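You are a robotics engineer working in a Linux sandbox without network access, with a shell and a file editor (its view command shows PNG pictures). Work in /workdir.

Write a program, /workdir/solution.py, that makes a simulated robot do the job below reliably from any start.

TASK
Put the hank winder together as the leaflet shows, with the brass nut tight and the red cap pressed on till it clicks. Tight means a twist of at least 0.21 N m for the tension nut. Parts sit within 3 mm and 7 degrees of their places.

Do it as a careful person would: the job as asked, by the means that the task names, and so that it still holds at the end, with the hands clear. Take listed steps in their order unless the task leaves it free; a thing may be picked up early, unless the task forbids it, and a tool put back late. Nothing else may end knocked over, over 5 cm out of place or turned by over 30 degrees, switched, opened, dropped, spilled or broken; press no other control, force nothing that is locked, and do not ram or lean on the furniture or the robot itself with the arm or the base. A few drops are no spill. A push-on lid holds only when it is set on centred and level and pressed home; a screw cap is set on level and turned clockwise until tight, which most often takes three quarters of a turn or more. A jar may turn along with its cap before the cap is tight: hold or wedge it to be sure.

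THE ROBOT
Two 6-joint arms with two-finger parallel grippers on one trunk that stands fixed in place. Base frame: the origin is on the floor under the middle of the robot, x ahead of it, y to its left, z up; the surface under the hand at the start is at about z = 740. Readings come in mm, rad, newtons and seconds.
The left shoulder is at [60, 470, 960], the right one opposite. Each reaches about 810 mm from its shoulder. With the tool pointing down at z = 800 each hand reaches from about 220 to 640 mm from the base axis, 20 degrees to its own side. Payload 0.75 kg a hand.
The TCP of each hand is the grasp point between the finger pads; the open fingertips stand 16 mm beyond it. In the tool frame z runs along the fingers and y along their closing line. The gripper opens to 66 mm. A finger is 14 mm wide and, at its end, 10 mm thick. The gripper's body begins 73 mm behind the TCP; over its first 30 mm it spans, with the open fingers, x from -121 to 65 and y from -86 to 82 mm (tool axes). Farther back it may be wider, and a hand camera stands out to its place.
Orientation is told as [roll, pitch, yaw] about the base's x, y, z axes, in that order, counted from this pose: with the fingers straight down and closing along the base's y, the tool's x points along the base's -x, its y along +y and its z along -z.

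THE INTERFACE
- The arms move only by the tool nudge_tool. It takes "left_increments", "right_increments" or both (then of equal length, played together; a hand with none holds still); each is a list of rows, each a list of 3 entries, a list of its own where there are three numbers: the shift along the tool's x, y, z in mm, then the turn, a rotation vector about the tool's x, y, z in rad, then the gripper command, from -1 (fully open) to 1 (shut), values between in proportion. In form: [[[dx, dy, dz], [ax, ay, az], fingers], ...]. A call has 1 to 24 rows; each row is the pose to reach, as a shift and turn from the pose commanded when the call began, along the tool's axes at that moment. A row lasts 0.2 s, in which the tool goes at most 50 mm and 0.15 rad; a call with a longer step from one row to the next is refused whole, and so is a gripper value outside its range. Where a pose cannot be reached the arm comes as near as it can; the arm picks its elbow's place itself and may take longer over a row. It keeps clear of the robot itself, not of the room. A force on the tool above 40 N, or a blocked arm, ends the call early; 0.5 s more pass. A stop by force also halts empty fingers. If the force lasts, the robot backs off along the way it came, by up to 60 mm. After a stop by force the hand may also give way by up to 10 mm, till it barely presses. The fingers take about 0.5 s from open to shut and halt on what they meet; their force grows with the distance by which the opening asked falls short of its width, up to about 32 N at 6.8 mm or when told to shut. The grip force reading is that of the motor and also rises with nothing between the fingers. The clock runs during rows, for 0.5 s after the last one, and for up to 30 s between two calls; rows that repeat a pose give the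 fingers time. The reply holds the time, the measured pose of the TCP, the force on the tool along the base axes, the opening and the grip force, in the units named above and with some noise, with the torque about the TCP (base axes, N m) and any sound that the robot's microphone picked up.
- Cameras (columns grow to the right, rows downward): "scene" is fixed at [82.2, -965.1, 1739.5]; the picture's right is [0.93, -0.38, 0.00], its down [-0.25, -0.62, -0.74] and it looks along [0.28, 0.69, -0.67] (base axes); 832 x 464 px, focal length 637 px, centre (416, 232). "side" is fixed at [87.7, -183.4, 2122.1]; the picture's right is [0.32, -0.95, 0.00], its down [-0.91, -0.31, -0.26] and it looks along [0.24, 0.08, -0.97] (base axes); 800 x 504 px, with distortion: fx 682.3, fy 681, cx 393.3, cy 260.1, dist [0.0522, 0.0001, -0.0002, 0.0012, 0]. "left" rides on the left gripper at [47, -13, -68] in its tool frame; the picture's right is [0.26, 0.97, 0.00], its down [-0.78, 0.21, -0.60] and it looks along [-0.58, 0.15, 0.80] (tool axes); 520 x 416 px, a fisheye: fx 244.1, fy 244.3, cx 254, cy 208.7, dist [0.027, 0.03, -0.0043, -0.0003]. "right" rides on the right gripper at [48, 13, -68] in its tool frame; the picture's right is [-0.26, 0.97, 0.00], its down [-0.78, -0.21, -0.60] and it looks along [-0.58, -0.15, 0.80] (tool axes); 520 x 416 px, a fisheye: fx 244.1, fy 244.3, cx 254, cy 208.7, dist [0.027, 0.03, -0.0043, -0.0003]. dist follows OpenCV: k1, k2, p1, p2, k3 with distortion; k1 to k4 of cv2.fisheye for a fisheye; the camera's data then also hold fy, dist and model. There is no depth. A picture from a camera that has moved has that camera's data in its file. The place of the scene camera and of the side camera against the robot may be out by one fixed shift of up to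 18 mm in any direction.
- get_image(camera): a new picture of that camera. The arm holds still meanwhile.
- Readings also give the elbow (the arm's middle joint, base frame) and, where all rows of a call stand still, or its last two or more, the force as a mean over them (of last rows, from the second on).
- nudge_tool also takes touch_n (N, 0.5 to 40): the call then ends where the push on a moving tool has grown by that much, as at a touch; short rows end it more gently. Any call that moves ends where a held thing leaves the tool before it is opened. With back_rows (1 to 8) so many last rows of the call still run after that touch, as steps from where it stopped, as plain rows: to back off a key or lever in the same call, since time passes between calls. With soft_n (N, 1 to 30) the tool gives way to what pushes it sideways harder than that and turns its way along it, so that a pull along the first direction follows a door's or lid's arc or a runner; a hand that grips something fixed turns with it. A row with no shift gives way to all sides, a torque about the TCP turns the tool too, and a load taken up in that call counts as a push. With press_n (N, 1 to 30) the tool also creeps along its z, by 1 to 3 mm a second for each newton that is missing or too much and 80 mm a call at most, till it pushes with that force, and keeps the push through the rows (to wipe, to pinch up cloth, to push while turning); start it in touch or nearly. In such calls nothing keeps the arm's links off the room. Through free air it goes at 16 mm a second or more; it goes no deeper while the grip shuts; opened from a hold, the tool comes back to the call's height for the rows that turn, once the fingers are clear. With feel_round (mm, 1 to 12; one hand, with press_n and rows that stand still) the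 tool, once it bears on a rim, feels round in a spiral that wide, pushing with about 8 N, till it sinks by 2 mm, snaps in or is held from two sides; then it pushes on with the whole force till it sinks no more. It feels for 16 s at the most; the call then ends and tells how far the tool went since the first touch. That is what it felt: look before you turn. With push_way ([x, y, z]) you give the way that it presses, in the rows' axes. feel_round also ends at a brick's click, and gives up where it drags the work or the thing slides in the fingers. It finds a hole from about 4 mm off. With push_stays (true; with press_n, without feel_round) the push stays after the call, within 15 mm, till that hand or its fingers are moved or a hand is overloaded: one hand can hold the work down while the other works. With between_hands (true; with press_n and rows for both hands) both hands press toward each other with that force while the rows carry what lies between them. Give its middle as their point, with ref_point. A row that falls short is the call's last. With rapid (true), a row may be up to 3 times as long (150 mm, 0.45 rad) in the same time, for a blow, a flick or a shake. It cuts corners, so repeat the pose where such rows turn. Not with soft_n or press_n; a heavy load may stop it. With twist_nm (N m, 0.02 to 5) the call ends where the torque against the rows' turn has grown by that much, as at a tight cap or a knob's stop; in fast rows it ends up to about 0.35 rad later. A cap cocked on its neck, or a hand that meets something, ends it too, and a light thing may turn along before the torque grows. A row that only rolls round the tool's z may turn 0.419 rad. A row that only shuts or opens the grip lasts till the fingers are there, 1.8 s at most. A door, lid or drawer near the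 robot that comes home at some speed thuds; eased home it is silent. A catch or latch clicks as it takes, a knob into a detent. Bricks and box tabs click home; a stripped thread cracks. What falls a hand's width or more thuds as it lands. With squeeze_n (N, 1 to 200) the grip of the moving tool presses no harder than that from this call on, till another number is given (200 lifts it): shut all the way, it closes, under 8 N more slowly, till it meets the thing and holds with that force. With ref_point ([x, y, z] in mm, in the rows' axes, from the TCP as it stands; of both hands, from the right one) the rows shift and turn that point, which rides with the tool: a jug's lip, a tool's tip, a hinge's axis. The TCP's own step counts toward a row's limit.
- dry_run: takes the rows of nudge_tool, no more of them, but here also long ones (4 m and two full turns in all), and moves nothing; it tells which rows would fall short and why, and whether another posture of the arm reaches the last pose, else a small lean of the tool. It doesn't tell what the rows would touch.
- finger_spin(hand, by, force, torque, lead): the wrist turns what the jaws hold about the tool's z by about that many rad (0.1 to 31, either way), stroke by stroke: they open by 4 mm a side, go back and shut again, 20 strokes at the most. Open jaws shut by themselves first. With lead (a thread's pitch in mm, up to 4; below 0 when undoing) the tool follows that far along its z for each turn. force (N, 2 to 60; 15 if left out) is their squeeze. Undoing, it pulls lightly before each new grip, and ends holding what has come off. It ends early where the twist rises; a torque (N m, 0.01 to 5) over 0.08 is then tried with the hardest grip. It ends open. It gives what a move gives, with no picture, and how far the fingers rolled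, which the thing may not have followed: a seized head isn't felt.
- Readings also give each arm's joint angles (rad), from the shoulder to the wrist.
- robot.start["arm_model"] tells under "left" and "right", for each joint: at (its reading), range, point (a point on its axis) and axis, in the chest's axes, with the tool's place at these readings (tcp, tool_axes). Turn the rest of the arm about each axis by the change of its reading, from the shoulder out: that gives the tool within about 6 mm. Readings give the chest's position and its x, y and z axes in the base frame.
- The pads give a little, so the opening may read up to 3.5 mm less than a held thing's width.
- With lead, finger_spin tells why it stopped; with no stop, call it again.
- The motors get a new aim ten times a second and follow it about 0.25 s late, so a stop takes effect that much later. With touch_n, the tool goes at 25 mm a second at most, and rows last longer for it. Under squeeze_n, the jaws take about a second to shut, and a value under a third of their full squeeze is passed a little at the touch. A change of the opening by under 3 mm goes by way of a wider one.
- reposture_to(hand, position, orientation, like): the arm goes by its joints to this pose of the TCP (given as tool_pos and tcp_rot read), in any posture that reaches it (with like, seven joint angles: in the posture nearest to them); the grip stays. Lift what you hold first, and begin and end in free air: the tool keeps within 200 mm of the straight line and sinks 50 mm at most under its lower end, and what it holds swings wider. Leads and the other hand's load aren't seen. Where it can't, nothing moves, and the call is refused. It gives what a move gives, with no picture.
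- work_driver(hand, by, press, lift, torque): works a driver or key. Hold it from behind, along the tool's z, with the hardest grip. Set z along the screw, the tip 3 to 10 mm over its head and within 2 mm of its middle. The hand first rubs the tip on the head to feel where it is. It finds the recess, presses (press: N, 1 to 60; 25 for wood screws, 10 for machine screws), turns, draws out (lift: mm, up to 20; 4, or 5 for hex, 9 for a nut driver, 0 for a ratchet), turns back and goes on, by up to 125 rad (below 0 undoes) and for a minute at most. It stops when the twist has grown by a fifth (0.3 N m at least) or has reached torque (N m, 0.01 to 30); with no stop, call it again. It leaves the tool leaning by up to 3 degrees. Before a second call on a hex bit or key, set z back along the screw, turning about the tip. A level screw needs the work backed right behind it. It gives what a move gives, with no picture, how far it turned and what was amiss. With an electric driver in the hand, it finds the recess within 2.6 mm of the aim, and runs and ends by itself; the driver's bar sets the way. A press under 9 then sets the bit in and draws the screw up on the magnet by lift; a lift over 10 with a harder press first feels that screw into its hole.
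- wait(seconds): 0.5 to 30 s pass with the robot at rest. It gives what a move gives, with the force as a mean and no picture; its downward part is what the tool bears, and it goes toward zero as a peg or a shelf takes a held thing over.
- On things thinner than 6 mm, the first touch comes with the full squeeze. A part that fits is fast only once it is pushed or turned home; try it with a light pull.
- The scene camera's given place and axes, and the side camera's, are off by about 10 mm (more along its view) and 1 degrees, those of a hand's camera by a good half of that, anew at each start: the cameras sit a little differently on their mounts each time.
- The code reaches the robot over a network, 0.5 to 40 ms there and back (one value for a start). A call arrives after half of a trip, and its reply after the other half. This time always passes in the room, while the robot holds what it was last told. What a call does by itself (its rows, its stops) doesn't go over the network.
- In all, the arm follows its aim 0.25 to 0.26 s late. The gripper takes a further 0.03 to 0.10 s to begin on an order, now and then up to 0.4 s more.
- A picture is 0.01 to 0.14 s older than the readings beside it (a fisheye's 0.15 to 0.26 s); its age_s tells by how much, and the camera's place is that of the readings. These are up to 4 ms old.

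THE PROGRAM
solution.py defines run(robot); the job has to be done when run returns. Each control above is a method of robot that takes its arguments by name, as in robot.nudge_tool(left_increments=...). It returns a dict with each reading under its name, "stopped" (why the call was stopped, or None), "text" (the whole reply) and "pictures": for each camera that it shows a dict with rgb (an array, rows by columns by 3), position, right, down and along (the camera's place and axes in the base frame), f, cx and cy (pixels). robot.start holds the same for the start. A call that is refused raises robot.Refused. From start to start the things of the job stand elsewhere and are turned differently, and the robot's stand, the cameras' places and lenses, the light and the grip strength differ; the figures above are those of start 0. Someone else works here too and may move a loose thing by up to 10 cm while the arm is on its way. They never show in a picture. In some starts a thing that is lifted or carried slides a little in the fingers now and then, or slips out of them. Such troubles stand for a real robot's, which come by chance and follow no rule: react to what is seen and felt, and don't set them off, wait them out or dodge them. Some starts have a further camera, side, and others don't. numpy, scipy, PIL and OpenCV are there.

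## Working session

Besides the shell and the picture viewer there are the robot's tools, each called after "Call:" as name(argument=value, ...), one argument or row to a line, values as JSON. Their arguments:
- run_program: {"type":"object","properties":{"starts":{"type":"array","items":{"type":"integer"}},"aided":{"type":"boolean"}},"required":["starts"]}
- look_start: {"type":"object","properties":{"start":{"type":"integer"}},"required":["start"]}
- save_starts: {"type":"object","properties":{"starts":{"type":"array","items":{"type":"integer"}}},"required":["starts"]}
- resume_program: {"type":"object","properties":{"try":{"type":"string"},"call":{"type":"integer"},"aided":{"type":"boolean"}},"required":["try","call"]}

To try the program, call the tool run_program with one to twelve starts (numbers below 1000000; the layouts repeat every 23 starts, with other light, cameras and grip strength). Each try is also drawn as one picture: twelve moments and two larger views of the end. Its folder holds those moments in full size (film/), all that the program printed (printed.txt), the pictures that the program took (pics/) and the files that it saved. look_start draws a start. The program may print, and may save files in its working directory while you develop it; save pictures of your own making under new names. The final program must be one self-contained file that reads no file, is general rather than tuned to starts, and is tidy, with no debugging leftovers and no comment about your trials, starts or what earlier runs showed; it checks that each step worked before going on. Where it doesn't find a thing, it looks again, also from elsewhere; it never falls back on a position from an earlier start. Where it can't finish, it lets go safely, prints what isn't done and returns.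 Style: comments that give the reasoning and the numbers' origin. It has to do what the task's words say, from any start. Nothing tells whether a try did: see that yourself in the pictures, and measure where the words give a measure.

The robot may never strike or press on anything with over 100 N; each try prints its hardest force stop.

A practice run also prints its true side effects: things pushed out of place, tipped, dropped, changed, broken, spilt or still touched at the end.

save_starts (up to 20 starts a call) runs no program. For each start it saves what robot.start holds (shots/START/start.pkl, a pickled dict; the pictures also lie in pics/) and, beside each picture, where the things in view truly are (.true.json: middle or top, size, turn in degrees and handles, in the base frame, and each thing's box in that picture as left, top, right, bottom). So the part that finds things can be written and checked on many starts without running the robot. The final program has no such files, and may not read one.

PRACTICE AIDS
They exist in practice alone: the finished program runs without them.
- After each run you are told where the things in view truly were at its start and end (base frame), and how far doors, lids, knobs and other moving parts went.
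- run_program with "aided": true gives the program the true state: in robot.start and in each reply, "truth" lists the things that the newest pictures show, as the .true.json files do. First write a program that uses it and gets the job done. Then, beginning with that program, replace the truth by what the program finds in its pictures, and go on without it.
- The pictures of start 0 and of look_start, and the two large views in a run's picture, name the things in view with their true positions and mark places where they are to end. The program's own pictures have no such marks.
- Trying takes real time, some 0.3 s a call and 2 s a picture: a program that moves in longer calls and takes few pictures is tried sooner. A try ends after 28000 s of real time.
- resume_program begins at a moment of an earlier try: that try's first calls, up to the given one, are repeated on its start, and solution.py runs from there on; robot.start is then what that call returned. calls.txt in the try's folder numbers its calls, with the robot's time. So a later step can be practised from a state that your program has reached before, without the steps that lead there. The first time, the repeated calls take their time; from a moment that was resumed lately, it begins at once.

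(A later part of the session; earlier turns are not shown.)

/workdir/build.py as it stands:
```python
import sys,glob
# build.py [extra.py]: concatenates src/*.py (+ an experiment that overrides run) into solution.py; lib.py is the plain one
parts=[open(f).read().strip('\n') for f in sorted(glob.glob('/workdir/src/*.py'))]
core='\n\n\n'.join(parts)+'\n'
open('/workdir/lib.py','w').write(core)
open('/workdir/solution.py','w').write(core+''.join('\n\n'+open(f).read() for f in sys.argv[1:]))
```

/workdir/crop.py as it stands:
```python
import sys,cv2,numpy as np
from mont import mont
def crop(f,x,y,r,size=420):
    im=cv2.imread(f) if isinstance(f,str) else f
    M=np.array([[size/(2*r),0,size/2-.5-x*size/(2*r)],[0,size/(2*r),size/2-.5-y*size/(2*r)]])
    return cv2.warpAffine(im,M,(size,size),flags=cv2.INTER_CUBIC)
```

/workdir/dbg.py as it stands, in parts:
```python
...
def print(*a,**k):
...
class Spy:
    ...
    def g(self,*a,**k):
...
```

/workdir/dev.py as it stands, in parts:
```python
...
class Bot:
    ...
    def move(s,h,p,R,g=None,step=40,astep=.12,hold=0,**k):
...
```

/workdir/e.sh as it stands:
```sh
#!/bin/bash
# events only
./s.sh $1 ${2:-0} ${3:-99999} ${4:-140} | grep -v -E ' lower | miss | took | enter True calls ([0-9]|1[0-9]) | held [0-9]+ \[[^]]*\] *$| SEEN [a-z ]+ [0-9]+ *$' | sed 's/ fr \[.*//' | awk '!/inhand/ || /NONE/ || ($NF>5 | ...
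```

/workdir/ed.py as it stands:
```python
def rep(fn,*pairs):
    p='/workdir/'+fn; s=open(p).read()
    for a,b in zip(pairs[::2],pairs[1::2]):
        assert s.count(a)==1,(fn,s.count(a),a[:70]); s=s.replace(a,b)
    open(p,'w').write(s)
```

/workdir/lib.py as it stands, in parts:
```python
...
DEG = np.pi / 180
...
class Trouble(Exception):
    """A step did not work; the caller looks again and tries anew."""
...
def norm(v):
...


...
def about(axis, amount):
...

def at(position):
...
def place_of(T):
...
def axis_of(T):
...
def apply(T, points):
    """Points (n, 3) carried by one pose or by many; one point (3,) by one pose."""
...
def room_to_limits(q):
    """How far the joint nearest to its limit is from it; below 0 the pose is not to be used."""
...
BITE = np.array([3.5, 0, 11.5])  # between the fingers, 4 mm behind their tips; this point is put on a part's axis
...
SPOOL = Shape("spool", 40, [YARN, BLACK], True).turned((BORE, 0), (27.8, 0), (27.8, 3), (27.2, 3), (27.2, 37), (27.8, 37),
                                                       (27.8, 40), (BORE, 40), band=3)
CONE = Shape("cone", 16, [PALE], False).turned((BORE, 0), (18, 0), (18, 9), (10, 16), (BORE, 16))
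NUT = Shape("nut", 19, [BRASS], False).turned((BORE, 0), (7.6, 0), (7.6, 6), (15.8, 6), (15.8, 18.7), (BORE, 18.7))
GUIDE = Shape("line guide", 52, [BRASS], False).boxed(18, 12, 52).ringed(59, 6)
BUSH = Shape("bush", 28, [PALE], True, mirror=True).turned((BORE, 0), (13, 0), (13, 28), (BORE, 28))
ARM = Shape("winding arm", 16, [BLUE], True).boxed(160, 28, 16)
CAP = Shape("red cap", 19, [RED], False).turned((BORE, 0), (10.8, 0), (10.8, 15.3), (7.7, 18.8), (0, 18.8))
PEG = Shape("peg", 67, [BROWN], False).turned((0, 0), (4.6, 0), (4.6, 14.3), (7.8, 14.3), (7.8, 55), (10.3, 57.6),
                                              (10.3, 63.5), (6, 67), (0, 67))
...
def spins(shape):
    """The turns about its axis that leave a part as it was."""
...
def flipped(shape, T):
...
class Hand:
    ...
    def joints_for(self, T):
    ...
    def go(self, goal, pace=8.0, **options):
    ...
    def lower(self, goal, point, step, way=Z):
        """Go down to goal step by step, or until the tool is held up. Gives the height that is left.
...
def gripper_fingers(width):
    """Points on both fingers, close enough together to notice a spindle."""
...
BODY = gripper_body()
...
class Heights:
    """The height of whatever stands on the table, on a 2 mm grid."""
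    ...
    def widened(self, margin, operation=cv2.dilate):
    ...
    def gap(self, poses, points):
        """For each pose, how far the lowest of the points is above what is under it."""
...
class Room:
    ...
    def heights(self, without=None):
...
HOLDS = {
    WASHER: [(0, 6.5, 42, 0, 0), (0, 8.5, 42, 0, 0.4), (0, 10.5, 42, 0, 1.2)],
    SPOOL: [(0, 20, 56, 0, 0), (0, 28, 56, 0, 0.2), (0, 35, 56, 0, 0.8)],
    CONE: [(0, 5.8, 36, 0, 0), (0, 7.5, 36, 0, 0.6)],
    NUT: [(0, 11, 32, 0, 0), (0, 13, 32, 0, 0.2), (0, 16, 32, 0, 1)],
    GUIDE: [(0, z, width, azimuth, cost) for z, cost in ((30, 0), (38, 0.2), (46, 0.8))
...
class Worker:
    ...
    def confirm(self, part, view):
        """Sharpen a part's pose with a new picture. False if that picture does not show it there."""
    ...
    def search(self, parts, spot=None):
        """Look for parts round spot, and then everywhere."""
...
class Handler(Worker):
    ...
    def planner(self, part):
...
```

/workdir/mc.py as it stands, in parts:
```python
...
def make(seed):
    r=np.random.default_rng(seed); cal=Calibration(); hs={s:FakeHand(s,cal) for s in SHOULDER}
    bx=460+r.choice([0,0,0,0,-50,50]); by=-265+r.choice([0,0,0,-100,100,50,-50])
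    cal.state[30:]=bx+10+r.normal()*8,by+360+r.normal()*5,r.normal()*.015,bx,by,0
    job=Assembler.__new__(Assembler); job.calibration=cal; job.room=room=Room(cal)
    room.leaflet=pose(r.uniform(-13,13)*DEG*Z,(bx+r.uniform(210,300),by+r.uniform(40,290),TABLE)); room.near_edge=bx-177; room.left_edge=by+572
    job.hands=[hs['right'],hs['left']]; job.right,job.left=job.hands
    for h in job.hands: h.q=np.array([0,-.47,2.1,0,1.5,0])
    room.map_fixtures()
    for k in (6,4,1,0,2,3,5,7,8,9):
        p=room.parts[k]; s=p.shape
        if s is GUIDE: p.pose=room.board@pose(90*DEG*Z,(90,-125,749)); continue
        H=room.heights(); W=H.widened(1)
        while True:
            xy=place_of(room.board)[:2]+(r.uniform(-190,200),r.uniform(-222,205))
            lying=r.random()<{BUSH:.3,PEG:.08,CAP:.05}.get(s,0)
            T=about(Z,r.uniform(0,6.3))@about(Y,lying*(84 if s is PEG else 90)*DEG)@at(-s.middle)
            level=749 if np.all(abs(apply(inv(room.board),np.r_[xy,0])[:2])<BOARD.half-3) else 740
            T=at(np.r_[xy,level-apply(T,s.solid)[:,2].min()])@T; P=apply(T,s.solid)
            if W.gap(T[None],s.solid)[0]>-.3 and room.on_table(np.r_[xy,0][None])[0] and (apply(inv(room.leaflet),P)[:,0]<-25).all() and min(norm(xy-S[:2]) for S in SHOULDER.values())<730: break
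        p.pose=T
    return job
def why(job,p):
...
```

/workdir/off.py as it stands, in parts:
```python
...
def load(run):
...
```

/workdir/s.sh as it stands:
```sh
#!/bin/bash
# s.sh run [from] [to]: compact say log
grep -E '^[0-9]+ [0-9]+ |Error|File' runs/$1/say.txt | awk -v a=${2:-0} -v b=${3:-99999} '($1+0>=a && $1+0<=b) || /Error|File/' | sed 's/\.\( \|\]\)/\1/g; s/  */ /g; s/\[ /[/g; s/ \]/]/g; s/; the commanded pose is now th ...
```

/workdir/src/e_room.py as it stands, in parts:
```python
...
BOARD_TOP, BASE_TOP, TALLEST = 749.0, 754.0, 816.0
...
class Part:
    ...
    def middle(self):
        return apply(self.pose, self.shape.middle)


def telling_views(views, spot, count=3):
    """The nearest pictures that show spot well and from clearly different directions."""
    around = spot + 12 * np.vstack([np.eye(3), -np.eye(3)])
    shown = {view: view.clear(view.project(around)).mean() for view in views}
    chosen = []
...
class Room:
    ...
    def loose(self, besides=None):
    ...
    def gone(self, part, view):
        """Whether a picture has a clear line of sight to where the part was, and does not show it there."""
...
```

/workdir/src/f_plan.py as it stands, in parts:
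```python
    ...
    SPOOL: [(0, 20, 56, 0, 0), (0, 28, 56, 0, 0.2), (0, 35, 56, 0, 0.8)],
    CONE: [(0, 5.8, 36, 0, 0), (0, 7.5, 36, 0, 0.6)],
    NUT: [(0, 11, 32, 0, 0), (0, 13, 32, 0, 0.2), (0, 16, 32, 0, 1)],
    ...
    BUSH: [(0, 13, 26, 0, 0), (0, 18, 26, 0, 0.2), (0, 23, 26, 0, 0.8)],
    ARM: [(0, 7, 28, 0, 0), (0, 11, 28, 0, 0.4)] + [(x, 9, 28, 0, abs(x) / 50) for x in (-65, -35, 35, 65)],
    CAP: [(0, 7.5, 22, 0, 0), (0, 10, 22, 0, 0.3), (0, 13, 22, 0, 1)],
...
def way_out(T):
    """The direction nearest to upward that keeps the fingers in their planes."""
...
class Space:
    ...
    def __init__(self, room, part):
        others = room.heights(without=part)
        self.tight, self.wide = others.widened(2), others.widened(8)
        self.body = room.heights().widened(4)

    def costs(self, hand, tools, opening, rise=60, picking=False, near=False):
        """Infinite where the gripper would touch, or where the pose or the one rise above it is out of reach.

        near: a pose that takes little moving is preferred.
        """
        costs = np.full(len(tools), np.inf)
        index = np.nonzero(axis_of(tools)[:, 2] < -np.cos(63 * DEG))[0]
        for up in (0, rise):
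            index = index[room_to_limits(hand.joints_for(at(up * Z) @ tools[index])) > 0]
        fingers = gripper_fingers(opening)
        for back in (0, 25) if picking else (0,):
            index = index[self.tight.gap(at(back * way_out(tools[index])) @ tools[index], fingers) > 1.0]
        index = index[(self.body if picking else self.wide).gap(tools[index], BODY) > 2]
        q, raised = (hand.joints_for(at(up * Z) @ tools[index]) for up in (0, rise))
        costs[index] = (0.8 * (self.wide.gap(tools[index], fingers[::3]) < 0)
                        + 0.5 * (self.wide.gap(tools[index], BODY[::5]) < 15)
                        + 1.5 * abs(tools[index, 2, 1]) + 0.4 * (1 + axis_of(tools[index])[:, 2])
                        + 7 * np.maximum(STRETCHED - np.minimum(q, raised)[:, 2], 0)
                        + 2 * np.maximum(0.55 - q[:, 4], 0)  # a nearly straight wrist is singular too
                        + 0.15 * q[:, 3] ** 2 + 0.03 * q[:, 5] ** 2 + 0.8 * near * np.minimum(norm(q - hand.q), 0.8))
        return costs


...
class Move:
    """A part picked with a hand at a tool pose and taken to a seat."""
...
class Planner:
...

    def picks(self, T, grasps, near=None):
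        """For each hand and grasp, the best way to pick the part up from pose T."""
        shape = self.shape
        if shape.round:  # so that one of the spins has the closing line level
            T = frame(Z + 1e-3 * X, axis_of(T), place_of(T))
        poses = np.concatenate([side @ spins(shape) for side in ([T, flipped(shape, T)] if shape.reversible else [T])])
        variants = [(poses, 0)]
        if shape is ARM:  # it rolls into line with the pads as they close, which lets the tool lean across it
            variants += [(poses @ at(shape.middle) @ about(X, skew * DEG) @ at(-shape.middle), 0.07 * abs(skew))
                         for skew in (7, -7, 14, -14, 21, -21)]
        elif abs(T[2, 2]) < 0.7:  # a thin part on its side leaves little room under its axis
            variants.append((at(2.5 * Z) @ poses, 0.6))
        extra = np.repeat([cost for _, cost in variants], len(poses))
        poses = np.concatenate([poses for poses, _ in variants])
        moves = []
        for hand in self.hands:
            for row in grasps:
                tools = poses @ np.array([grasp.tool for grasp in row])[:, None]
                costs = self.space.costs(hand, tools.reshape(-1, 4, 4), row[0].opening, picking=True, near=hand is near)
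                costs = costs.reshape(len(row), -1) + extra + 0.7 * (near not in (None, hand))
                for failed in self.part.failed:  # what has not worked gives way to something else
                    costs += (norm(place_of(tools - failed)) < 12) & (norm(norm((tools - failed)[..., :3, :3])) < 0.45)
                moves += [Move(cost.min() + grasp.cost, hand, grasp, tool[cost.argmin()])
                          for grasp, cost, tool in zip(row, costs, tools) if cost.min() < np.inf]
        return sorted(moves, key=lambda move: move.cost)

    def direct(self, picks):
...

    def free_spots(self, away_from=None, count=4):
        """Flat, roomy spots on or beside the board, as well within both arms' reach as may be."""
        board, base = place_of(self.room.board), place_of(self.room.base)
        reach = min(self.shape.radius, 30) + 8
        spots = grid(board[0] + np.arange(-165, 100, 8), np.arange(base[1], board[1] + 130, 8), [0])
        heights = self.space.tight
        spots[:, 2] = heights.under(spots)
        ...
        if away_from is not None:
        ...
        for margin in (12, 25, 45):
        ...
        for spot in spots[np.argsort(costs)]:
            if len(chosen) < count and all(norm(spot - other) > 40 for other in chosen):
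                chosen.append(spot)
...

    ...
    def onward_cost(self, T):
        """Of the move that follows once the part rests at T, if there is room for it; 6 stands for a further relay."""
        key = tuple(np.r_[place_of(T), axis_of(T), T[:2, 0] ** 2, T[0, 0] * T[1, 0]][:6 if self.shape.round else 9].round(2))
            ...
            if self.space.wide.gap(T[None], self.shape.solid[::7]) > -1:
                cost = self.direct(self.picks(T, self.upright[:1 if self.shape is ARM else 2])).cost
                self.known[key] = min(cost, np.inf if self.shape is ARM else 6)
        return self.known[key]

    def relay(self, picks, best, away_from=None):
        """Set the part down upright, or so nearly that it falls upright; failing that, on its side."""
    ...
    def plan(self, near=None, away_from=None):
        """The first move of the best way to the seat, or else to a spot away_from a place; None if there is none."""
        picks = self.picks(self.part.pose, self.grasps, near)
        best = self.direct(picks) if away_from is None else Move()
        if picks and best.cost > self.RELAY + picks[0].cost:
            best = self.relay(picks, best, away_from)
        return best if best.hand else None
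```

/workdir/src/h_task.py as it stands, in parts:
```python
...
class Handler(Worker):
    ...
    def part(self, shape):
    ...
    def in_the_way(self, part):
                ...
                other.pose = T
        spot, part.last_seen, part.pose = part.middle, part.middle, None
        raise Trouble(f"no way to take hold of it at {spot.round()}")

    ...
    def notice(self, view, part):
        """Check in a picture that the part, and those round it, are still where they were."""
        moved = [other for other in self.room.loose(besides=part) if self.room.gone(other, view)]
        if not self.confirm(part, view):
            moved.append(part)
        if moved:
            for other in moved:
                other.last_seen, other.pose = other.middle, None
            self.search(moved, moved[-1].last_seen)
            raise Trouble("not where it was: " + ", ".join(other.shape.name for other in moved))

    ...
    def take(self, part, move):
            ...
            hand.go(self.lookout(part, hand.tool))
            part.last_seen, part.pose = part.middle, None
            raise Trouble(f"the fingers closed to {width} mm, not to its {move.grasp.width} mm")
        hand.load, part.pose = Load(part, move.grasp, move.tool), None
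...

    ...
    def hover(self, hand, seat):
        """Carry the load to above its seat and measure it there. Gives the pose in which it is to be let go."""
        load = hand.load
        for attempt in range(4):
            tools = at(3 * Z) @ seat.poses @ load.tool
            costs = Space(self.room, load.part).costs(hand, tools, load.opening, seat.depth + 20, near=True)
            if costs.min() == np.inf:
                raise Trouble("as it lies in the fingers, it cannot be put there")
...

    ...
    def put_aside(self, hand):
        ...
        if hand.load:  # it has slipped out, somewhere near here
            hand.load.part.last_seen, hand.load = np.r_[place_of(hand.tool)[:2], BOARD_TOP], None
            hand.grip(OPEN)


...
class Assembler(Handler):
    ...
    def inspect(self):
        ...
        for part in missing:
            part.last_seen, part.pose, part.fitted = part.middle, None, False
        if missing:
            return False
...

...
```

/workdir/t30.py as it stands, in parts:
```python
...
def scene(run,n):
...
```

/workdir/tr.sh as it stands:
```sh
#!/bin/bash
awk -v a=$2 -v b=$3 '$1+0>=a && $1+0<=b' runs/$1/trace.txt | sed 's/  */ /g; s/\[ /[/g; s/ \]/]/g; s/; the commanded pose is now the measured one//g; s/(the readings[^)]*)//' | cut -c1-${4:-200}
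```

View /workdir/v/m.png

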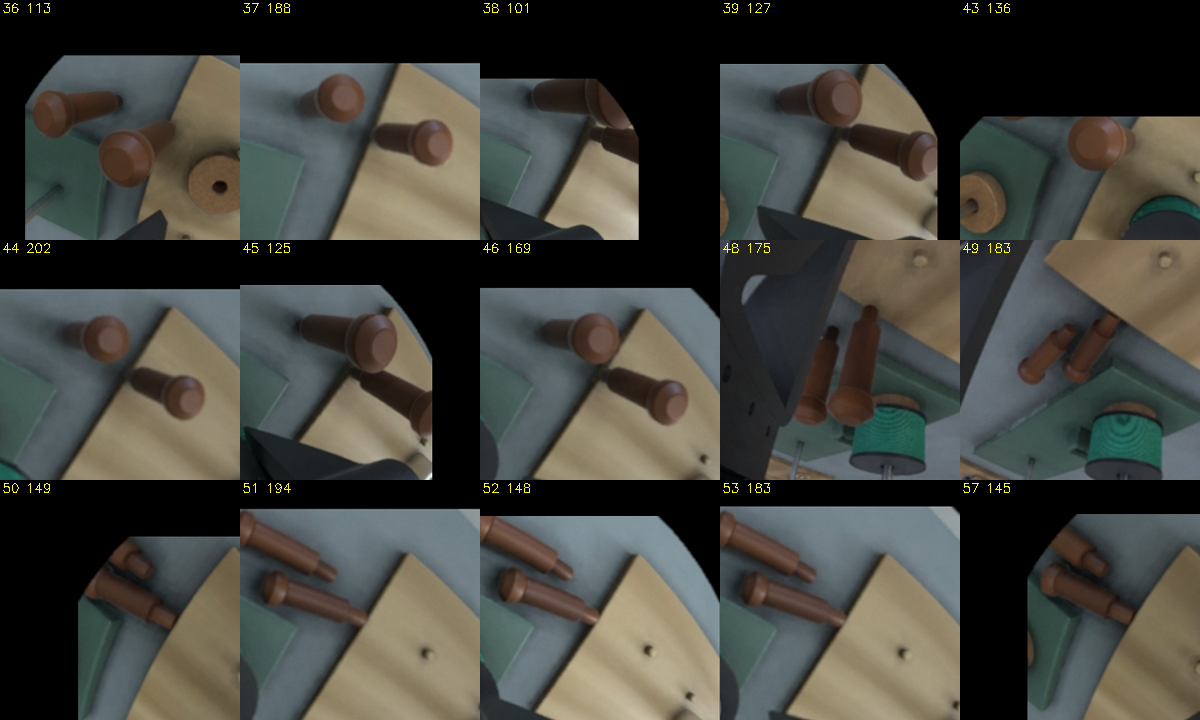

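```bash
cd /workdir && ./tr.sh 018_start21 275 292 150; grep -h 'lower set_down' runs/018_*/say.txt | sed 's/  */ /g' | awk '{print}' | cut -d' ' -f6- | head -40
```

```text
275 523.9 l 24 [362.3 124.6 859.1] F [-11.9 13.9 -0.5] w 34.0 q [0.77 0.51 1.53 0.2 1.14 -0.44] 
276 528.2 l 19 [348.7 14.1 789.3] F [3.3 -5. 5.3] w 34.0 q [1.01 0.94 0.97 -0.02 1.33 -0.06] 
277 529.2 r 0 {'seconds': 0.5} [280.1 -472.8 1032.6] F [3.1 -0.3 -1.1] w 66.1 q [-0.01 -0.47 2.11 -0. 1.48 0.02] 
279 531.0 l 6 [349.5 14.6 773.1] F [-9. 15.3 4.5] w 34.0 q [1.01 0.98 0.96 -0.02 1.31 -0.06] 
280 532.0 l 2 [348.1 13.2 769.1] F [-15.4 24.1 3.2] w 34.0 q [1.01 0.99 0.95 -0.01 1.32 -0.06] 
281 532.9 l 2 [346.9 15.7 766.2] F [-5. 8.5 3.4] w 34.0 q [1.01 0.99 0.95 -0.01 1.32 -0.06] 
282 533.8 l 2 [347.1 15.3 765.9] F [-15.2 24.7 5.3] w 34.0 q [1.01 0.99 0.95 -0.01 1.33 -0.06] 
283 534.7 l 2 [347.7 14.4 765.5] F [7.4 -12.2 8.3] w 34.0 q [1.01 0.99 0.95 -0.01 1.32 -0.06] 
284 535.7 l 2 [347.8 14.3 765.5] F [-0.8 2. 10.3] w 34.0 q [1.01 0.99 0.95 -0.01 1.32 -0.06] 
285 536.8 l 3 [345.6 14.1 765.3] F [-8.3 14.2 4.6] w 50.0 q [1.01 1. 0.95 -0.01 1.32 -0.06] 
286 538.9 l 8 [345.9 13.5 804.3] F [-1. -0.1 -7.2] w 50.0 q [1.01 0.94 0.93 -0.01 1.4 -0.05] 
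287 540.2 l 3 [345.6 13.5 805.3] F [-1.4 2.4 -8.] w 65.8 q [1.01 0.94 0.93 -0.01 1.41 -0.05] 
288 541.3 r 0 {'seconds': 0.5} [280. -472.9 1033.1] F [2.8 0.1 0.1] w 66.1 q [-0.01 -0.47 2.11 0. 1.48 0.02] 
290 547.0 l 24 [282.6 425.7 1011.7] F [11.7 -3.2 2.5] w 65.8 q [0.2 -0.41 2.14 -0. 1.44 0.08] 
291 548.4 l 4 [278.2 472.9 1030.9] F [1.2 -1.5 -9.9] w 65.8 q [-0.01 -0.45 2.11 -0.01 1.5 -0.04] 
292 553.7 r 24 [344. 15.7 833.4] F [-13.2 -23.8 1.4] w 66.1 q [1.05 0.91 0.87 -0.02 1.38 -0.04] 
from [ 0.5 0.1 18.4] to [ 1.2 -1.5 10.4] F 6
from [ 1.8 -0.1 18.1] to [ 0.2 -1.4 10.3] F 15
from [ 1.3 -0.6 18.2] to [ 1.6 -2.3 9.1] F 7
from [ 0.9 1.2 16.6] to [ 1.6 -1.3 10.8] F 8
from [ 0.2 -0.8 18.7] to [ 0.9 -1.4 9.6] F 9
from [-0.2 0. 18.1] to [ 1.1 -0.1 8.6] F 10
from [ 2.6 0.3 18.9] to [ 0.9 -0.7 9.4] F 8
from [ 0.8 -0. 17.8] to [ 0.9 -0.8 8.9] F 11
from [ 0.3 0. 16.2] to [ 0.4 -1.3 9.9] F 10
from [-0.9 0.4 16.7] to [ 2.4 -1.5 10.6] F 8
from [-0.7 -0.8 16.1] to [0.1 0.7 8.9] F 9
from [ 1.5 0.4 17.7] to [ 1.1 -2.1 10.2] F 10
from [ 0.6 -0.8 17.9] to [ 1.4 -2.3 8.8] F 8
from [-0.3 -0.3 16.2] to [ 1. -1.7 9.1] F 9
from [-0.3 -0.3 16.3] to [ 1.5 -1.7 8.3] F 8
from [-0.3 1.3 17.1] to [ 1.6 -1.3 9. ] F 10
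from [-0.1 -0.2 17.9] to [ 1.4 -3.5 9.8] F 6
from [-0.6 0.2 17.7] to [-0.3 -1.4 9.1] F 10
from [-1.6 -0.6 16.4] to [ 0. -0. 7.6] F 9
from [ 0.5 0. 18.9] to [ 2.2 -2.4 9.8] F 9
from [-0.7 -0.5 17.4] to [0.8 1.7 7.8] F 10
from [ 1. -0.7 15.8] to [1.1 1.4 7.5] F 11
from [-0.5 -1.1 20.7] to [ 0.6 -0.8 8.5] F 11
from [ 1.7 -1.2 17.8] to [-0.4 0.5 7.9] F 12
from [-0.4 0.3 14.8] to [ 1. -1.4 9.6] F 7
from [-1. 0.8 15.5] to [ 1.9 -1.8 9.8] F 9
from [ 0.1 0.6 16.8] to [ 1.3 -2.3 9.4] F 9
from [ 1.4 1.1 17.5] to [ 0.6 -0.8 9.2] F 12
from [-0.2 -0.4 16.9] to [ 0.8 -1.1 10.3] F 8
from [ 1.4 0. 17.2] to [-0.4 -0.2 9.6] F 10
from [-0.1 -0.6 20.5] to [ 1.1 -0.8 8.9] F 11
from [-0.6 1.2 16.6] to [1.2 0.5 9.2] F 7
from [ 0.8 -1.9 18.2] to [ 0.8 -0.9 10.4] F 10
from [-0.4 0.7 16.4] to [ 1.2 -0.8 9.6] F 10
from [ 0.5 -1.3 19.2] to [ 1.5 -1.3 8. ] F 14
from [-1.7 -1.6 16.5] to [0.6 0.3 9.6] F 7
from [ 1.1 0.8 16.3] to [ 0.7 -1.2 9. ] F 12
from [ 0. 1.9 16.8] to [-0.1 -1.7 8.4] F 8
from [-0.3 -1.2 18.7] to [ 1.7 -0.9 9. ] F 8
from [-0.1 2.1 18.2] to [-0.5 -0.6 9.5] F 9
```

```bash
cd /workdir && for s in 18 19 20 23 25 32 35 36 40; do echo "== $s"; ./e.sh 018_start$s | grep -E ' arm -?[0-9]|STRAIGHT|screw|NOT SEEN|enter False|pop|FINGER|PRINT The|DOUBT|force' | cut -c1-170; done
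```

```text
== 18
391 682 screw True [12, 12, 9, 9, 11, 11, 15, 15, 10, 10, 6, 6, 14, 14, 'T', 19, 18, 32, 26, 28, 31, 32, 24, 28, 32, 25, 29, 34, 33, 32, 33,
431 743 PRINT The line guide: not where it was: line guide.
588 984 PRINT The winding arm: no way to take hold of it at [412 11 745].
612 1026 ! r 12 : the force on the tool passed its limit at 40 N 
672 1097 arm -0.3 [0.2 0.5 0]
714 1172 PRINT The red cap: not where it was: peg.
802 1310 arm -0.4 [0.1 -0.3 -0]
820 1330 arm 2.0 [-0.2 -0.6 -0]
867 1409 arm 2.1 [-0 -0.6 0]
886 1430 arm 2.1 [-0 -0.6 0]
892 1438 arm 1.7 [-0.2 -0.2 0]
892 1438 arm 1.7 [-0.4 -0.2 0]
892 1438 arm 1.7 [-0.5 -0.2 0]
910 1467 arm 1.5 [-0.1 0.3 0]
929 1493 arm 0.8 [-0.1 0.4 0]
929 1493 STRAIGHTENED
936 1504 arm 0.6 [-0.2 0.6 0.1]
936 1504 arm 0.6 [-0.3 0.7 0.1]
936 1504 arm 0.6 [-0.4 0.7 0.2]
936 1504 PRINT The winder is put together.
== 19
407 679 screw True [6, 6, 10, 10, 13, 13, 9, 9, 8, 8, 11, 11, 11, 11, 'T', 20, 23, 24, 26, 24, 26, 27, 29, 32, 40, 34, 33, 40, 34, 43, 35, 4
616 970 arm 0.3 [-0.2 0.2 0]
703 1102 arm 0.0 [0.1 -0.3 -0]
723 1124 arm -0.8 [-0.2 -0.3 -0]
772 1207 arm -0.6 [-0.4 -0.5 -0]
792 1228 arm -0.6 [-0.4 -0.5 -0]
799 1238 arm -0.6 [-0.4 -0.5 -0]
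799 1238 arm -0.6 [-0.4 -0.5 -0]
799 1238 arm -0.6 [-0.4 -0.5 -0]
799 1238 PRINT The winder is put together.
== 20
452 780 screw True [1, 1, 7, 7, 3, 3, 10, 10, 5, 5, 6, 6, 3, 3, 18, 'T', 19, 18, 22, 26, 29, 22, 22, 23, 23, 34, 22, 29, 30, 37, 34, 42, 46,
462 797 PRINT The line guide: not where it was: line guide.
655 1084 arm 0.1 [0.5 1 0.1]
777 1276 arm 0.0 [0.3 -0.1 -0]
787 1286 ! r heard: pop
789 1288 enter False calls 12
793 1293 arm -1.1 [-0.2 -0.1 0]
811 1313 arm -0.7 [0.3 -0.2 -0]
824 1333 FINGERTIPS True
872 1416 arm -0.7 [0.3 -0.3 0]
891 1437 arm -0.7 [0.3 -0.3 0]
898 1448 arm -0.7 [0.3 -0.3 0]
898 1448 arm -0.7 [0.3 -0.3 0]
898 1448 arm -0.7 [0.3 -0.3 0]
898 1448 PRINT The winder is put together.
== 23
438 767 screw True [7, 7, 2, 2, 12, 12, 16, 16, 0, 0, 5, 5, 4, 4, 10, 10, 16, 16, 12, 12, 30, 'T', 21, 12, 23, 33, 27, 38, 36, 31, 35, 36, 3
629 1066 arm 0.1 [0.1 0.7 -0]
682 1146 arm 0.1 [0.2 -0.2 -0]
703 1168 arm -1.2 [0.2 -0.2 -0]
751 1250 arm -1.1 [0.2 -0.2 -0.1]
771 1271 arm -1.1 [0.2 -0.2 -0.1]
778 1282 arm -0.6 [0 -0.2 0]
778 1282 arm -0.6 [0 -0.3 0.1]
778 1282 arm -0.6 [0 -0.3 0.1]
778 1282 PRINT The winder is put together.
== 25
341 620 screw True [5, 5, 5, 5, 9, 9, 4, 4, 3, 3, 13, 13, 7, 7, 6, 6, 20, 'T', 29, 32, 43, 36, 41, 55, '=0.41 w 30.2 30.2']
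555 944 arm -0.0 [0.1 0.1 -0]
642 1077 arm -0.1 [-0.2 0 -0.1]
663 1099 arm -0.1 [-0.4 -0.1 -0.1]
711 1181 arm -0.0 [-0.5 -0.2 -0.1]
732 1204 arm -0.0 [-0.5 -0.2 -0.1]
739 1215 arm -0.0 [-0.5 -0.2 -0.1]
739 1215 arm -0.0 [-0.5 -0.2 -0.1]
739 1215 arm -0.0 [-0.5 -0.2 -0.1]
739 1215 PRINT The winder is put together.
== 32
319 554 PRINT The nut: not where it was: nut.
390 675 ! r 6 : the force on the tool passed its limit at 40 N 
460 771 screw True [3, 3, 3, 3, 7, 7, 'T', 8, 3, 3, 4, 9, 5, 2, 6, 8, 7, '=0.06 w 30.2 30.2', 4, 4, 7, 7, 2, 2, 16, 16, 'T', 15, 28, 31, 26,
694 1113 arm -0.1 [0.2 0.5 0]
828 1322 arm -0.1 [0.1 0 -0]
849 1344 arm -0.5 [-0 -0.5 0]
898 1428 arm -0.5 [-0.1 -0.6 0]
918 1449 arm -1.3 [-0 -0.7 0]
925 1459 arm -1.3 [-0 -0.7 0]
925 1459 arm -1.3 [-0 -0.7 0]
925 1459 arm -1.3 [-0 -0.7 0]
925 1459 PRINT The winder is put together.
== 35
407 692 screw True [2, 2, 2, 2, 2, 2, -1, -1, 8, 8, 11, 11, 8, 8, 25, 'T', 28, 32, 30, 31, 33, 37, 37, 36, 38, 37, 36, 37, 34, 33, 38, 39, 4
585 950 arm 0.3 [0.2 -0.1 0]
670 1080 arm 0.1 [0.3 0.1 -0]
673 1085 arm 0.1 [-0.1 0.6 -0.1]
693 1108 arm 6.2 [-0 0.4 -0]
744 1195 arm 6.4 [-0 -0.2 0]
762 1214 arm 6.4 [-0 -0.2 0]
769 1224 arm 6.4 [-0 -0.2 0]
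769 1224 arm 6.4 [-0 -0.2 0]
769 1224 arm 6.4 [-0 -0.2 0]
788 1253 arm -0.7 [0 -0.4 0]
788 1253 STRAIGHTENED
795 1263 arm -0.5 [0.1 -0.3 0]
795 1263 arm -0.6 [0.1 -0.3 -0]
795 1263 arm -0.6 [0.1 -0.3 -0]
795 1263 PRINT The winder is put together.
== 36
343 613 PRINT The nut: not where it was: nut.
462 808 screw True [6, 6, 2, 2, 13, 13, 3, 3, 10, 10, 10, 10, 9, 9, 'T', 17, 17, 19, 17, 21, 23, 25, 24, 29, 32, 28, 29, 31, 29, 24, 24, 35,
472 824 PRINT The line guide: not where it was: line guide.
560 970 PRINT The bush: not where it was: bush.
576 1010 PRINT The bush: not where it was: bush.
668 1164 PRINT The winding arm: not where it was: winding arm.
739 1274 arm -0.6 [-0.1 -0.4 0]
830 1425 arm -0.7 [-0.2 -0.9 0]
851 1447 arm -1.5 [-0.2 -1.2 0]
899 1530 arm -1.3 [-0.1 -1.2 0]
920 1552 arm -0.8 [-0.1 -1.4 0]
927 1563 arm -0.9 [-0.2 -0.8 0]
927 1563 arm -1.0 [-0.2 -0.7 0]
927 1563 arm -1.0 [-0.2 -0.7 0.1]
927 1563 PRINT The winder is put together.
== 40
419 744 screw True [11, 11, 12, 12, 9, 9, -9, -9, 6, 6, 9, 9, 7, 7, 0, 0, 12, 12, 1, 1, 16, 16, 20, 'T', 19, 27, 28, 30, 44, 48, 48, '=0.40 
650 1098 arm 0.3 [0.5 0 0]
735 1230 arm 0.5 [-0 0.2 -0]
756 1253 arm 1.4 [0.2 0.2 -0]
805 1336 arm 1.4 [-0 0 0]
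824 1356 arm -1.3 [0.2 0.1 0]
831 1368 arm -1.3 [0.2 0.1 0]
831 1368 arm -1.3 [0.2 0.1 0]
831 1368 arm -1.3 [0.2 0.1 0]
831 1368 PRINT The winder is put together.
```

```bash
cd /workdir && python - <<'E'
from off import *
for s in (11,18,19,20,23,25,32,35,36,40):
    L,st,EX=pickle.load(open(f'runs/018_start{s}/log.pkl','rb'))
    a=L[20]['state']; print(s,'base start',a[33:]*(1,1,57.3),'end',st[33:]*(1,1,57.3),'board',a[30:33]*(1,1,57.3),'->',(st-a)[30:33]*(1,1,57.3))
E
./e.sh 018_start18 540 720; ./e.sh 018_start36 470 740;  grep -h ' screw ' runs/018_*/say.txt | grep -o "'=[^']*'" | tr '\n' ' '
```

```text
11 base start [ 464.02 -361.17    0.25] end [ 464.34 -361.15    0.25] board [472.65  -1.51   0.27] -> [ 2.43  4.69 -1.31]
18 base start [ 459.98 -261.48    0.39] end [ 459.79 -261.42    0.5 ] board [467.65  98.28   0.36] -> [-1.07  0.42  0.31]
19 base start [ 413.66 -216.47   -0.29] end [ 413.61 -216.09   -0.28] board [405.61 157.18   1.75] -> [ 0.53  0.5  -0.04]
20 base start [ 461.77 -267.59   -0.27] end [ 461.78 -267.33   -0.17] board [473.55  91.34  -0.29] -> [ 0.33  0.71 -0.13]
23 base start [ 462.46 -365.61   -0.12] end [ 461.7  -365.7     0.16] board [473.1   -5.94  -0.07] -> [ 0.95  4.61 -0.64]
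25 base start [ 460.66 -268.49   -0.34] end [ 460.52 -268.55   -0.21] board [491.99  99.22  -2.  ] -> [0.76 0.53 0.1 ]
32 base start [ 455.66 -168.89   -0.39] end [ 456.31 -167.58   -0.26] board [468.14 190.64  -0.33] -> [1.39 1.43 0.24]
35 base start [ 465.1  -263.      0.29] end [ 464.77 -262.94    0.32] board [493.17  94.58   2.75] -> [1.46 0.75 0.31]
36 base start [ 459.02 -268.83   -0.31] end [ 458.44 -268.75   -0.11] board [470.69  91.    -0.27] -> [-4.57 -1.73 -0.88]
40 base start [ 410.79 -212.04    0.11] end [ 409.91 -212.52    0.08] board [420.33 147.93   0.13] -> [-0.58  0.05 -0.16]
549 916 inhand 62 [0.1 0.3 -0.2] tilt 0.3 err [0.4 0.3 -0.3]
558 934 MOVE 64 winding arm [371.1 290.6 748.3] tilt 0 l lean 5 z 9 cost 3.8 relay tilt 0
588 984 PRINT The winding arm: no way to take hold of it at [412 11 745].
592 993 plates [467.3 99.9 0 459.7 -261.4 0]
598 1002 search 71 ['winding arm [414.3 39.1 757.4] tilt 0']
602 1011 MOVE 71 winding arm [414.2 39 757.5] tilt 0 r lean 15 z 7 cost 1.1 final
612 1026 ! r 12 : the force on the tool passed its limit at 40 N 
660 1083 enter True calls 43
672 1097 arm -0.3 [0.2 0.5 0]
677 1109 MOVE 75 red cap [600.2 148.9 758.5] tilt 0 l lean -20 z 8 cost 2.3 relay tilt 0
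714 1172 search 81 ['peg [471 66 758.4] tilt 85']
714 1172 PRINT The red cap: not where it was: peg.
718 1183 plates [466.3 98.6 0 459.6 -261.8 0]
472 824 search 67 ['line guide [554.4 -35 775] tilt 0']
472 824 PRINT The line guide: not where it was: line guide.
476 835 plates [465.9 89.1 -0 458.8 -269.7 -0]
484 853 MOVE 69 line guide [553.4 -38 773.7] tilt 4 r lean 35 z 30 cost 3.7 relay tilt 0
512 897 MOVE 72 line guide [340.2 -149.8 766] tilt 0 r lean -0 z 30 cost 0.0 final
560 970 search 79 ['bush [298.7 185.1 752.9] tilt 89']
560 970 PRINT The bush: not where it was: bush.
565 984 plates [466.3 88.3 -0 459.2 -269.8 -0]
576 1010 search 83 ['bush [298.7 184.7 752.7] tilt 89']
576 1010 PRINT The bush: not where it was: bush.
581 1024 plates [465.9 88.2 -0 458.5 -269.4 -0]
586 1040 MOVE 84 bush [298.5 184.5 753.5] tilt 89 l lean 45 z 13 cost 4.7 relay tilt 8
617 1094 MOVE 87 bush [404.5 -55 763] tilt 0 r lean -0 z 13 cost 0.0 final
652 1137 inhand 89 [0.1 0 -0.2] tilt -0.2 err [0.8 0.4 -0]
668 1164 search 94 ['winding arm [492.3 75.1 757.1] tilt 0']
668 1164 PRINT The winding arm: not where it was: winding arm.
673 1177 plates [465.6 88 -0 458.4 -269.6 -0]
678 1189 MOVE 95 winding arm [492.4 75 757.3] tilt 0 l lean -0 z 9 cost 3.2 relay tilt 0
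705 1231 MOVE 98 winding arm [412.3 -5.5 757.3] tilt 0 r lean -5 z 7 cost 0.2 final
739 1274 arm -0.6 [-0.1 -0.4 0]
'=0.41 w 30.6 29.9' '=0.38 w 30.9 30.7' '=0.40 w 30.1 30.2' '=0.38 w 30.3 30.2' '=0.46 w 30.2 30.8' '=0.40 w 30.2 30.4' '=0.39 w 30.4 29.9' '=0.41 w 30.2 30.2' '=0.06 w 30.2 30.2' '=0.39 w 31.3 29.9' '=0.38 w 30.2 30.1' '=0.38 w 30.3 30.9' '=0.40 w 30.6 30.6' 
```

```bash
cd /workdir && cp -r src bak/src_018 && python - <<'E'
from ed import rep
rep('src/h_task.py','''        """Check in a picture that the part, and those round it, are still where they were."""
        moved = [other for other in self.room.loose(besides=part) if self.room.gone(other, view)]
        if not self.confirm(part, view):
            moved.append(part)
        if moved:
            for other in moved:
                other.last_seen, other.pose = other.middle, None
            self.search(moved, moved[-1].last_seen)
            raise''','''        """Check that the part, and those round it, are still where they were.

        One picture may show little of a part, above all of polished steel, so in doubt it looks from other sides.
        """
        doubted = [other for other in self.room.loose(besides=part) if self.room.gone(other, view)]
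        doubted += [] if self.confirm(part, view) else [part]
        for other in doubted:
            other.lose(other.middle)
        if doubted:
            self.search(doubted, doubted[-1].last_seen)
        moved = [other for other in doubted if other.pose is None or norm(other.middle - other.last_seen) > 8]
        if moved:
            raise''',
'''        spot, part.last_seen, part.pose = part.middle, part.middle, None
        raise Trouble(f"no way to take hold of it at {spot.round()}")''','''        part.lose(part.middle)
        raise Trouble(f"no way to take hold of it at {part.last_seen.round()}")''',
'''            part.last_seen, part.pose = part.middle, None
            raise Trouble(f"the fingers''','''            part.lose(part.middle)
            raise Trouble(f"the fingers''',
'''            part.last_seen, part.pose = part.middle, None
            raise Trouble("it is not seen''','''            part.lose(part.middle)
            raise Trouble("it is not seen''',
'''            part.last_seen, part.pose, part.fitted = part.middle, None, False
''','''            part.lose(part.middle)
''',
'''            hand.load.part.last_seen, hand.load = np.r_[place_of(hand.tool)[:2], BOARD_TOP], None
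''','''            hand.load.part.lose(np.r_[place_of(hand.tool)[:2], BOARD_TOP])
            hand.load = None
''',
'''        load = hand.load
        tool = self.hover(hand, seat) @ load.tool
        hand.go(at(8 * Z) @ tool)
        if hand.lower(at(-9 * Z) @ tool, BITE, 2.5) > 9 + 7:
''','''        """A part that is pressed on the board drags it along, and standing pegs topple. Heights are good to 1.5 mm,
        so a squat part is let go 2 mm up; only a tall one is taken down till it touches."""
        load = hand.load
        tool, height = self.hover(hand, seat) @ load.tool, -1.5 if load.part.shape in (PEG, GUIDE) else 2
        hand.go(at(11 * Z) @ tool)
        if hand.lower(at(height * Z) @ tool, BITE, 2.5) + height > 7:
''')
rep('src/e_room.py','''        return apply(self.pose, self.shape.middle)

''','''        return apply(self.pose, self.shape.middle)

    def lose(self, spot):
        """It has to be found anew, first round spot."""
        self.pose, self.fitted, self.last_seen = None, False, spot

''')
rep('src/f_plan.py','''    CONE: [(0, 5.8, 36, 0, 0), (0, 7.5, 36, 0, 0.6)],''','''    CONE: [(0, 5.8, 36, 0, 0), (0, 7.5, 36, 0, 0.6), (0, 9.2, 36, 0, 2)],''',
'''    ARM: [(0, 7, 28, 0, 0), (0, 11, 28, 0, 0.4)] + [(x, 9, 28, 0, abs(x) / 50) for x in (-65, -35, 35, 65)],''',
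'''    ARM: [(0, 7, 28, 0, 0), (0, 11, 28, 0, 0.4)] + [(x, z, 28, 0, abs(x) / 50 + cost) for x in (-65, -35, 35, 65)
                                                    for z, cost in ((9, 0), (13, 1.5))],''',
'''    def picks(self, T, grasps, near=None):
        """For each hand and grasp, the best way to pick the part up from pose T."""''','''    def picks(self, T, grasps, near=None, aside=0):
        """For each hand and grasp, the best way to pick the part up from pose T.

        aside: along the closing line, so that one finger comes down that much closer to the part.
        """''',
'''                tools = poses @ np.array([grasp.tool for grasp in row])[:, None]''','''                tools = poses @ np.array([grasp.tool for grasp in row])[:, None] @ at(aside * Y)''',
'''        picks = self.picks(self.part.pose, self.grasps, near)
        best = self.direct(picks) if away_from is None else Move()
        if picks and best.cost > self.RELAY + picks[0].cost:
            best = self.relay(picks, best, away_from)
        return best if best.hand else None''','''        for aside in (0, 4, -4):
            picks = self.picks(self.part.pose, self.grasps, near, aside)
            best = self.direct(picks) if away_from is None else Move()
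            if picks and best.cost > self.RELAY + picks[0].cost:
                best = self.relay(picks, best, away_from)
            if best.hand:
                return best
        return None''')
E
python build.py && python t30.py 018_start21 83 6 | tail -8
```

```text
 [  0.     0.     1.   740.  ]
 [  0.     0.     0.     1.  ]] board [[  1.     0.01   0.   473.31]
 [ -0.01   1.     0.    94.93]
 [  0.     0.     1.     0.  ]
 [  0.     0.     0.     1.  ]]
0 picks
None 0.08018112182617188
[array([420.31, -17.16, 749.  ]), array([428.31,  22.84, 749.  ]), array([ 340.31, -233.16,  740.  ]), array([468.31,  14.84, 749.  ])]
```

```bash
cd /workdir && cat > t31.py <<'E'
from mc import *
job,V=scene('018_start21',83); p=job.room.parts[6]; print(why(job,p))
pl=job.planner(p); sp=pl.space; shape=ARM; T=p.pose
base=np.concatenate([side@spins(shape) for side in [T,flipped(shape,T)]])
for h in job.hands:
  for row,hold in zip(pl.grasps,HOLDS[ARM]):
    for skew in (0,7,-7,14,-14,21,-21):
      for aside in (0,4,-4):
        poses=base @ at(shape.middle) @ about(X, skew * DEG) @ at(-shape.middle)
        t=(poses@np.array([g.tool for g in row])[:,None]@at(aside*Y)).reshape(-1,4,4); le=np.repeat([round(g.lean/DEG) for g in row],len(poses))
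        ok=(axis_of(t)[:,2]<-np.cos(63*DEG))&(room_to_limits(h.joints_for(t))>0)
        if ok.any():
            t=t[ok]; g=sp.tight.gap(t,gripper_fingers(42)); b=sp.body.gap(t,BODY); k=np.minimum(g,b).argmax()
            if min(g[k],b[k])>-5: print(h.side,hold[:2],skew,aside,'lean',le[ok][k],'gap %.1f body %.1f'%(g[k],b[k]),'bite',apply(t[k],BITE).round(),'rise ok',room_to_limits(h.joints_for(at(60*Z)@t[k]))>0)
E
python t31.py | sort -k9 -n -r | head -40
```

```text
 r[0, 0, 0, 0, 0] l[6, 6, 0, 0, 0] picks 0
left (65, 13) -21 0 lean 20 gap -0.7 body 34.4 bite [644. 115. 753.] rise ok True
left (-65, 13) 21 0 lean -25 gap -1.2 body 25.6 bite [644. 115. 753.] rise ok True
```

```bash
cd /workdir && python - <<'E'
from ed import rep
rep('src/f_plan.py','''        self.body = room.heights().widened(4)
''','''        self.body = room.heights().widened(4)
        # As a last resort a fingertip may come down on the table or the board; the soft arm gives way.
        self.last_resort = Heights(self.tight.z - 4 * (self.tight.z <= BOARD_TOP))
''',
'''        fingers = gripper_fingers(opening)
        for back in (0, 25) if picking else (0,):
            index = index[self.tight.gap(at(back * way_out(tools[index])) @ tools[index], fingers) > 1.0]
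''','''        fingers, ground = gripper_fingers(opening), self.last_resort if picking else self.tight
        for back in (0, 25) if picking else (0,):
            index = index[ground.gap(at(back * way_out(tools[index])) @ tools[index], fingers) > 1]
''',
'''        costs[index] = (0.8 * (self.wide.gap(tools[index], fingers[::3]) < 0)
''','''        costs[index] = (0.8 * (self.wide.gap(tools[index], fingers[::3]) < 0)
                        + 6 * (self.tight.gap(tools[index], fingers[fingers[:, 2] > 0]) < 1)
''',
'''for skew in (7, -7, 14, -14, 21, -21)]''','''for skew in (7, -7, 14, -14, 18, -18, 22, -22, 26, -26)]''',
'''(0, 9.2, 36, 0, 2)]''','''(0, 9.2, 36, 0, 2)]''',
'''for z, cost in ((9, 0), (13, 1.5))],''','''for z, cost in ((9, 0), (12, 1.5))],''')
E
python build.py && python t30.py 018_start21 83 6 | tail -12;  (timeout 570 python mc.py "[0,13,15,19,25,29,32,52,72,73]" > v/mc_a.txt 2>&1 &); timeout 570 python mc.py "[80,86,87,101,104,111,116,122,127,128,143,156,159]" > v/mc_b.txt 2>&1; sleep 5; cat v/mc_a.txt v/mc_b.txt
```

```text
 [  0.16   0.99   0.   -96.44]
 [  0.     0.     1.   740.  ]
 [  0.     0.     0.     1.  ]] board [[  1.     0.01   0.   473.31]
 [ -0.01   1.     0.    94.93]
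 [  0.     0.     1.     0.  ]
 [  0.     0.     0.     1.  ]]
3 picks
  left cost 12.9 lean -25 hold [-65.   0.  12.] tool [640. 117. 763.] z [ 0.29 -0.46 -0.84]
  left cost 12.9 lean 20 hold [65.  0. 12.] tool [641. 122. 761.] z [ 0.31 -0.38 -0.87]
  left cost 13.1 lean -20 hold [-65.   0.  12.] tool [640. 116. 763.] z [ 0.31 -0.38 -0.87]
left cost 15.4 lean -25 hold [-65.   0.  12.] tool [640. 117. 763.] z [ 0.29 -0.46 -0.84] -> [420. -17. 749.] tilt 0 0.3158998489379883
[array([420.31, -17.16, 749.  ]), array([428.31,  22.84, 749.  ]), array([ 340.31, -233.16,  740.  ]), array([468.31,  14.84, 749.  ])]
13 6 g arm:[peg]l-15(2.2)>394,-35/0 [peg]r0(2.0)>434,-51/0 [peg]r0(2.0)>434,-51/0 [peg]r0(2.0)>434,-51/0 [peg]r0(2.0)>434,-51/0 [peg]r0(2.0)>434,-51/0  board[184, 59, 748] leaf -168 reach 848/716 tilt 0 yaw -96 r[0, 0, 0, 0, 0] l[0, 0, 0, 0, 0] picks 0
29 3 nut: board[120, -153, 758] leaf -92 reach 710/785 tilt 0 yaw 0 r[127, 126, 0, 0, 0] l[0, 0, 0, 0, 0] picks 0
32 7 d cap: board[194, 69, 750] leaf -75 reach 916/726 tilt 0 yaw 0 r[0, 0, 0, 0, 0] l[44, 42, 33, 33, 0] picks 0
72 2 cone: board[87, -206, 748] leaf -149 reach 679/758 tilt 0 yaw 0 r[270, 270, 34, 34, 0] l[0, 0, 0, 0, 0] picks 0
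4 of 10 relays 8.1 cpu 79.778158425
80 8 peg:l-110(22.9)>391,-15/90 l-135(12.8)>391,-15/90 l-135(12.8)>391,-15/90 l-135(12.8)>391,-15/90 l-135(12.8)>391,-15/90 l-135(12.8)>391,-15/90  board[-122, -159, 759] leaf -348 reach 563/588 tilt 90 yaw 0 r[989, 944, 428, 428, 341] l[843, 809, 273, 273, 217] picks 251
86 5 bush: board[36, -187, 753] leaf -229 reach 692/675 tilt 90 yaw -14 r[368, 356, 0, 0, 0] l[564, 535, 0, 0, 0] picks 0
87 2 cone: board[162, 31, 748] leaf -64 reach 760/719 tilt 0 yaw 0 r[0, 0, 0, 0, 0] l[57, 57, 0, 0, 0] picks 0
101 0 asher: board[181, -30, 746] leaf -125 reach 755/730 tilt 0 yaw 0 r[0, 0, 0, 0, 0] l[14, 14, 4, 4, 0] picks 0
116 0 asher: board[168, -41, 746] leaf -85 reach 780/712 tilt 0 yaw 0 r[0, 0, 0, 0, 0] l[190, 178, 11, 11, 0] picks 0
159 7 d cap: board[97, -185, 750] leaf -169 reach 698/745 tilt 0 yaw 0 r[186, 183, 0, 0, 0] l[0, 0, 0, 0, 0] picks 0
6 of 13 relays 7.6923076923076925 cpu 109.225119732
```

```bash
cd /workdir && python - <<'E'
from ed import rep
rep('src/f_plan.py','''        """Of the move that follows once the part rests at T, if there is room for it; 6 stands for a further relay."""''',
'''        """Of the move that follows once the part rests at T, if there is room for it.

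        A further relay counts about 6, and 9 if the part could not even be stood upright from there.
        """''',
'''                cost = self.direct(self.picks(T, self.upright[:1 if self.shape is ARM else 2])).cost
                self.known[key] = min(cost, np.inf if self.shape is ARM else 6)
''','''                picks = self.picks(T, self.upright[:1 if self.shape is ARM else 2])
                further = np.inf if self.shape is ARM else min([9] + [5.5 + 0.3 * move.cost for move in picks])
                self.known[key] = min(self.direct(picks).cost, further)
''',
'''    def free_spots(self, away_from=None, count=4):''','''    def free_spots(self, away_from=None):''',
'''            if len(chosen) < count and all(''','''            if len(chosen) < (8 if self.shape is ARM else 4) and all(''')
rep('mc.py',"{BUSH:.3,PEG:.08,CAP:.05}","{BUSH:.5,PEG:.5,CAP:.3,NUT:.1,SPOOL:.1}","<730: break","<690: break")
E
python build.py;  (timeout 570 python mc.py "range(200,230)" v > v/mc_a.txt 2>&1 &); timeout 570 python mc.py "range(230,260)" v > v/mc_b.txt 2>&1; sleep 5; cat v/mc_a.txt v/mc_b.txt | grep -v '^asher' | cut -c1-330; cat v/mc_a.txt v/mc_b.txt | tr '|' '\n' | grep '/90' | sed 's/>[-0-9,]*//g' | sort | awk '{print $0}' | cut -c1-100 | head -50
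```

```text
0 of 30 relays 6.933333333333334 cpu 236.784746762
240 6 g arm:[peg]r0(2.0)>393,-101/0 [peg]r0(2.0)>393,-101/0 [peg]r0(2.0)>393,-101/0 [peg]r0(2.0)>393,-101/0 [peg]r0(2.0)>393,-101/0 [peg]r0(2.0)>393,-101/0  board[89, 143, 757] leaf -113 reach 981/564 tilt 0 yaw -27 r[0, 0, 0, 0, 0] l[2870, 2725, 1202, 1202, 923] picks 331
244 5 bush: board[87, -194, 754] leaf -109 reach 663/800 tilt 0 yaw 0 r[804, 787, 349, 349, 0] l[0, 0, 0, 0, 0] picks 0
245 4 guide: board[90, -125, 775] leaf -149 reach 715/740 tilt 0 yaw 0 r[0, 0, 0, 0, 0] l[0, 0, 0, 0, 0] picks 0
3 of 30 relays 6.666666666666667 cpu 350.553934435
 d cap:l-120(13.4)/90 r50(4.8)/16 r0(0.0) 
 d cap:r110(15.6)/90 r40(4.5)/8 r0(0.0) 
 nut:l-125(12.9)/90 l-50(4.7)/0 r-5(0.2) 
 peg:l-115(13.8)/90 r40(4.1)/0 r0(0.0)
 peg:l-115(14.4)/90 r45(4.3)/0 r0(0.0)
 peg:l-120(15.0)/90 r-55(4.2)/0 r0(0.0) 
 peg:l-125(13.6)/90 r40(4.7)/0 r0(0.0) 
 peg:r-125(14.1)/90 l45(4.5)/0 r0(0.0) 
 peg:r-65(23.2)/90 r-55(4.5)/0 r0(0.0)
 peg:r115(13.8)/90 r45(3.8)/0 r0(0.0) 
```

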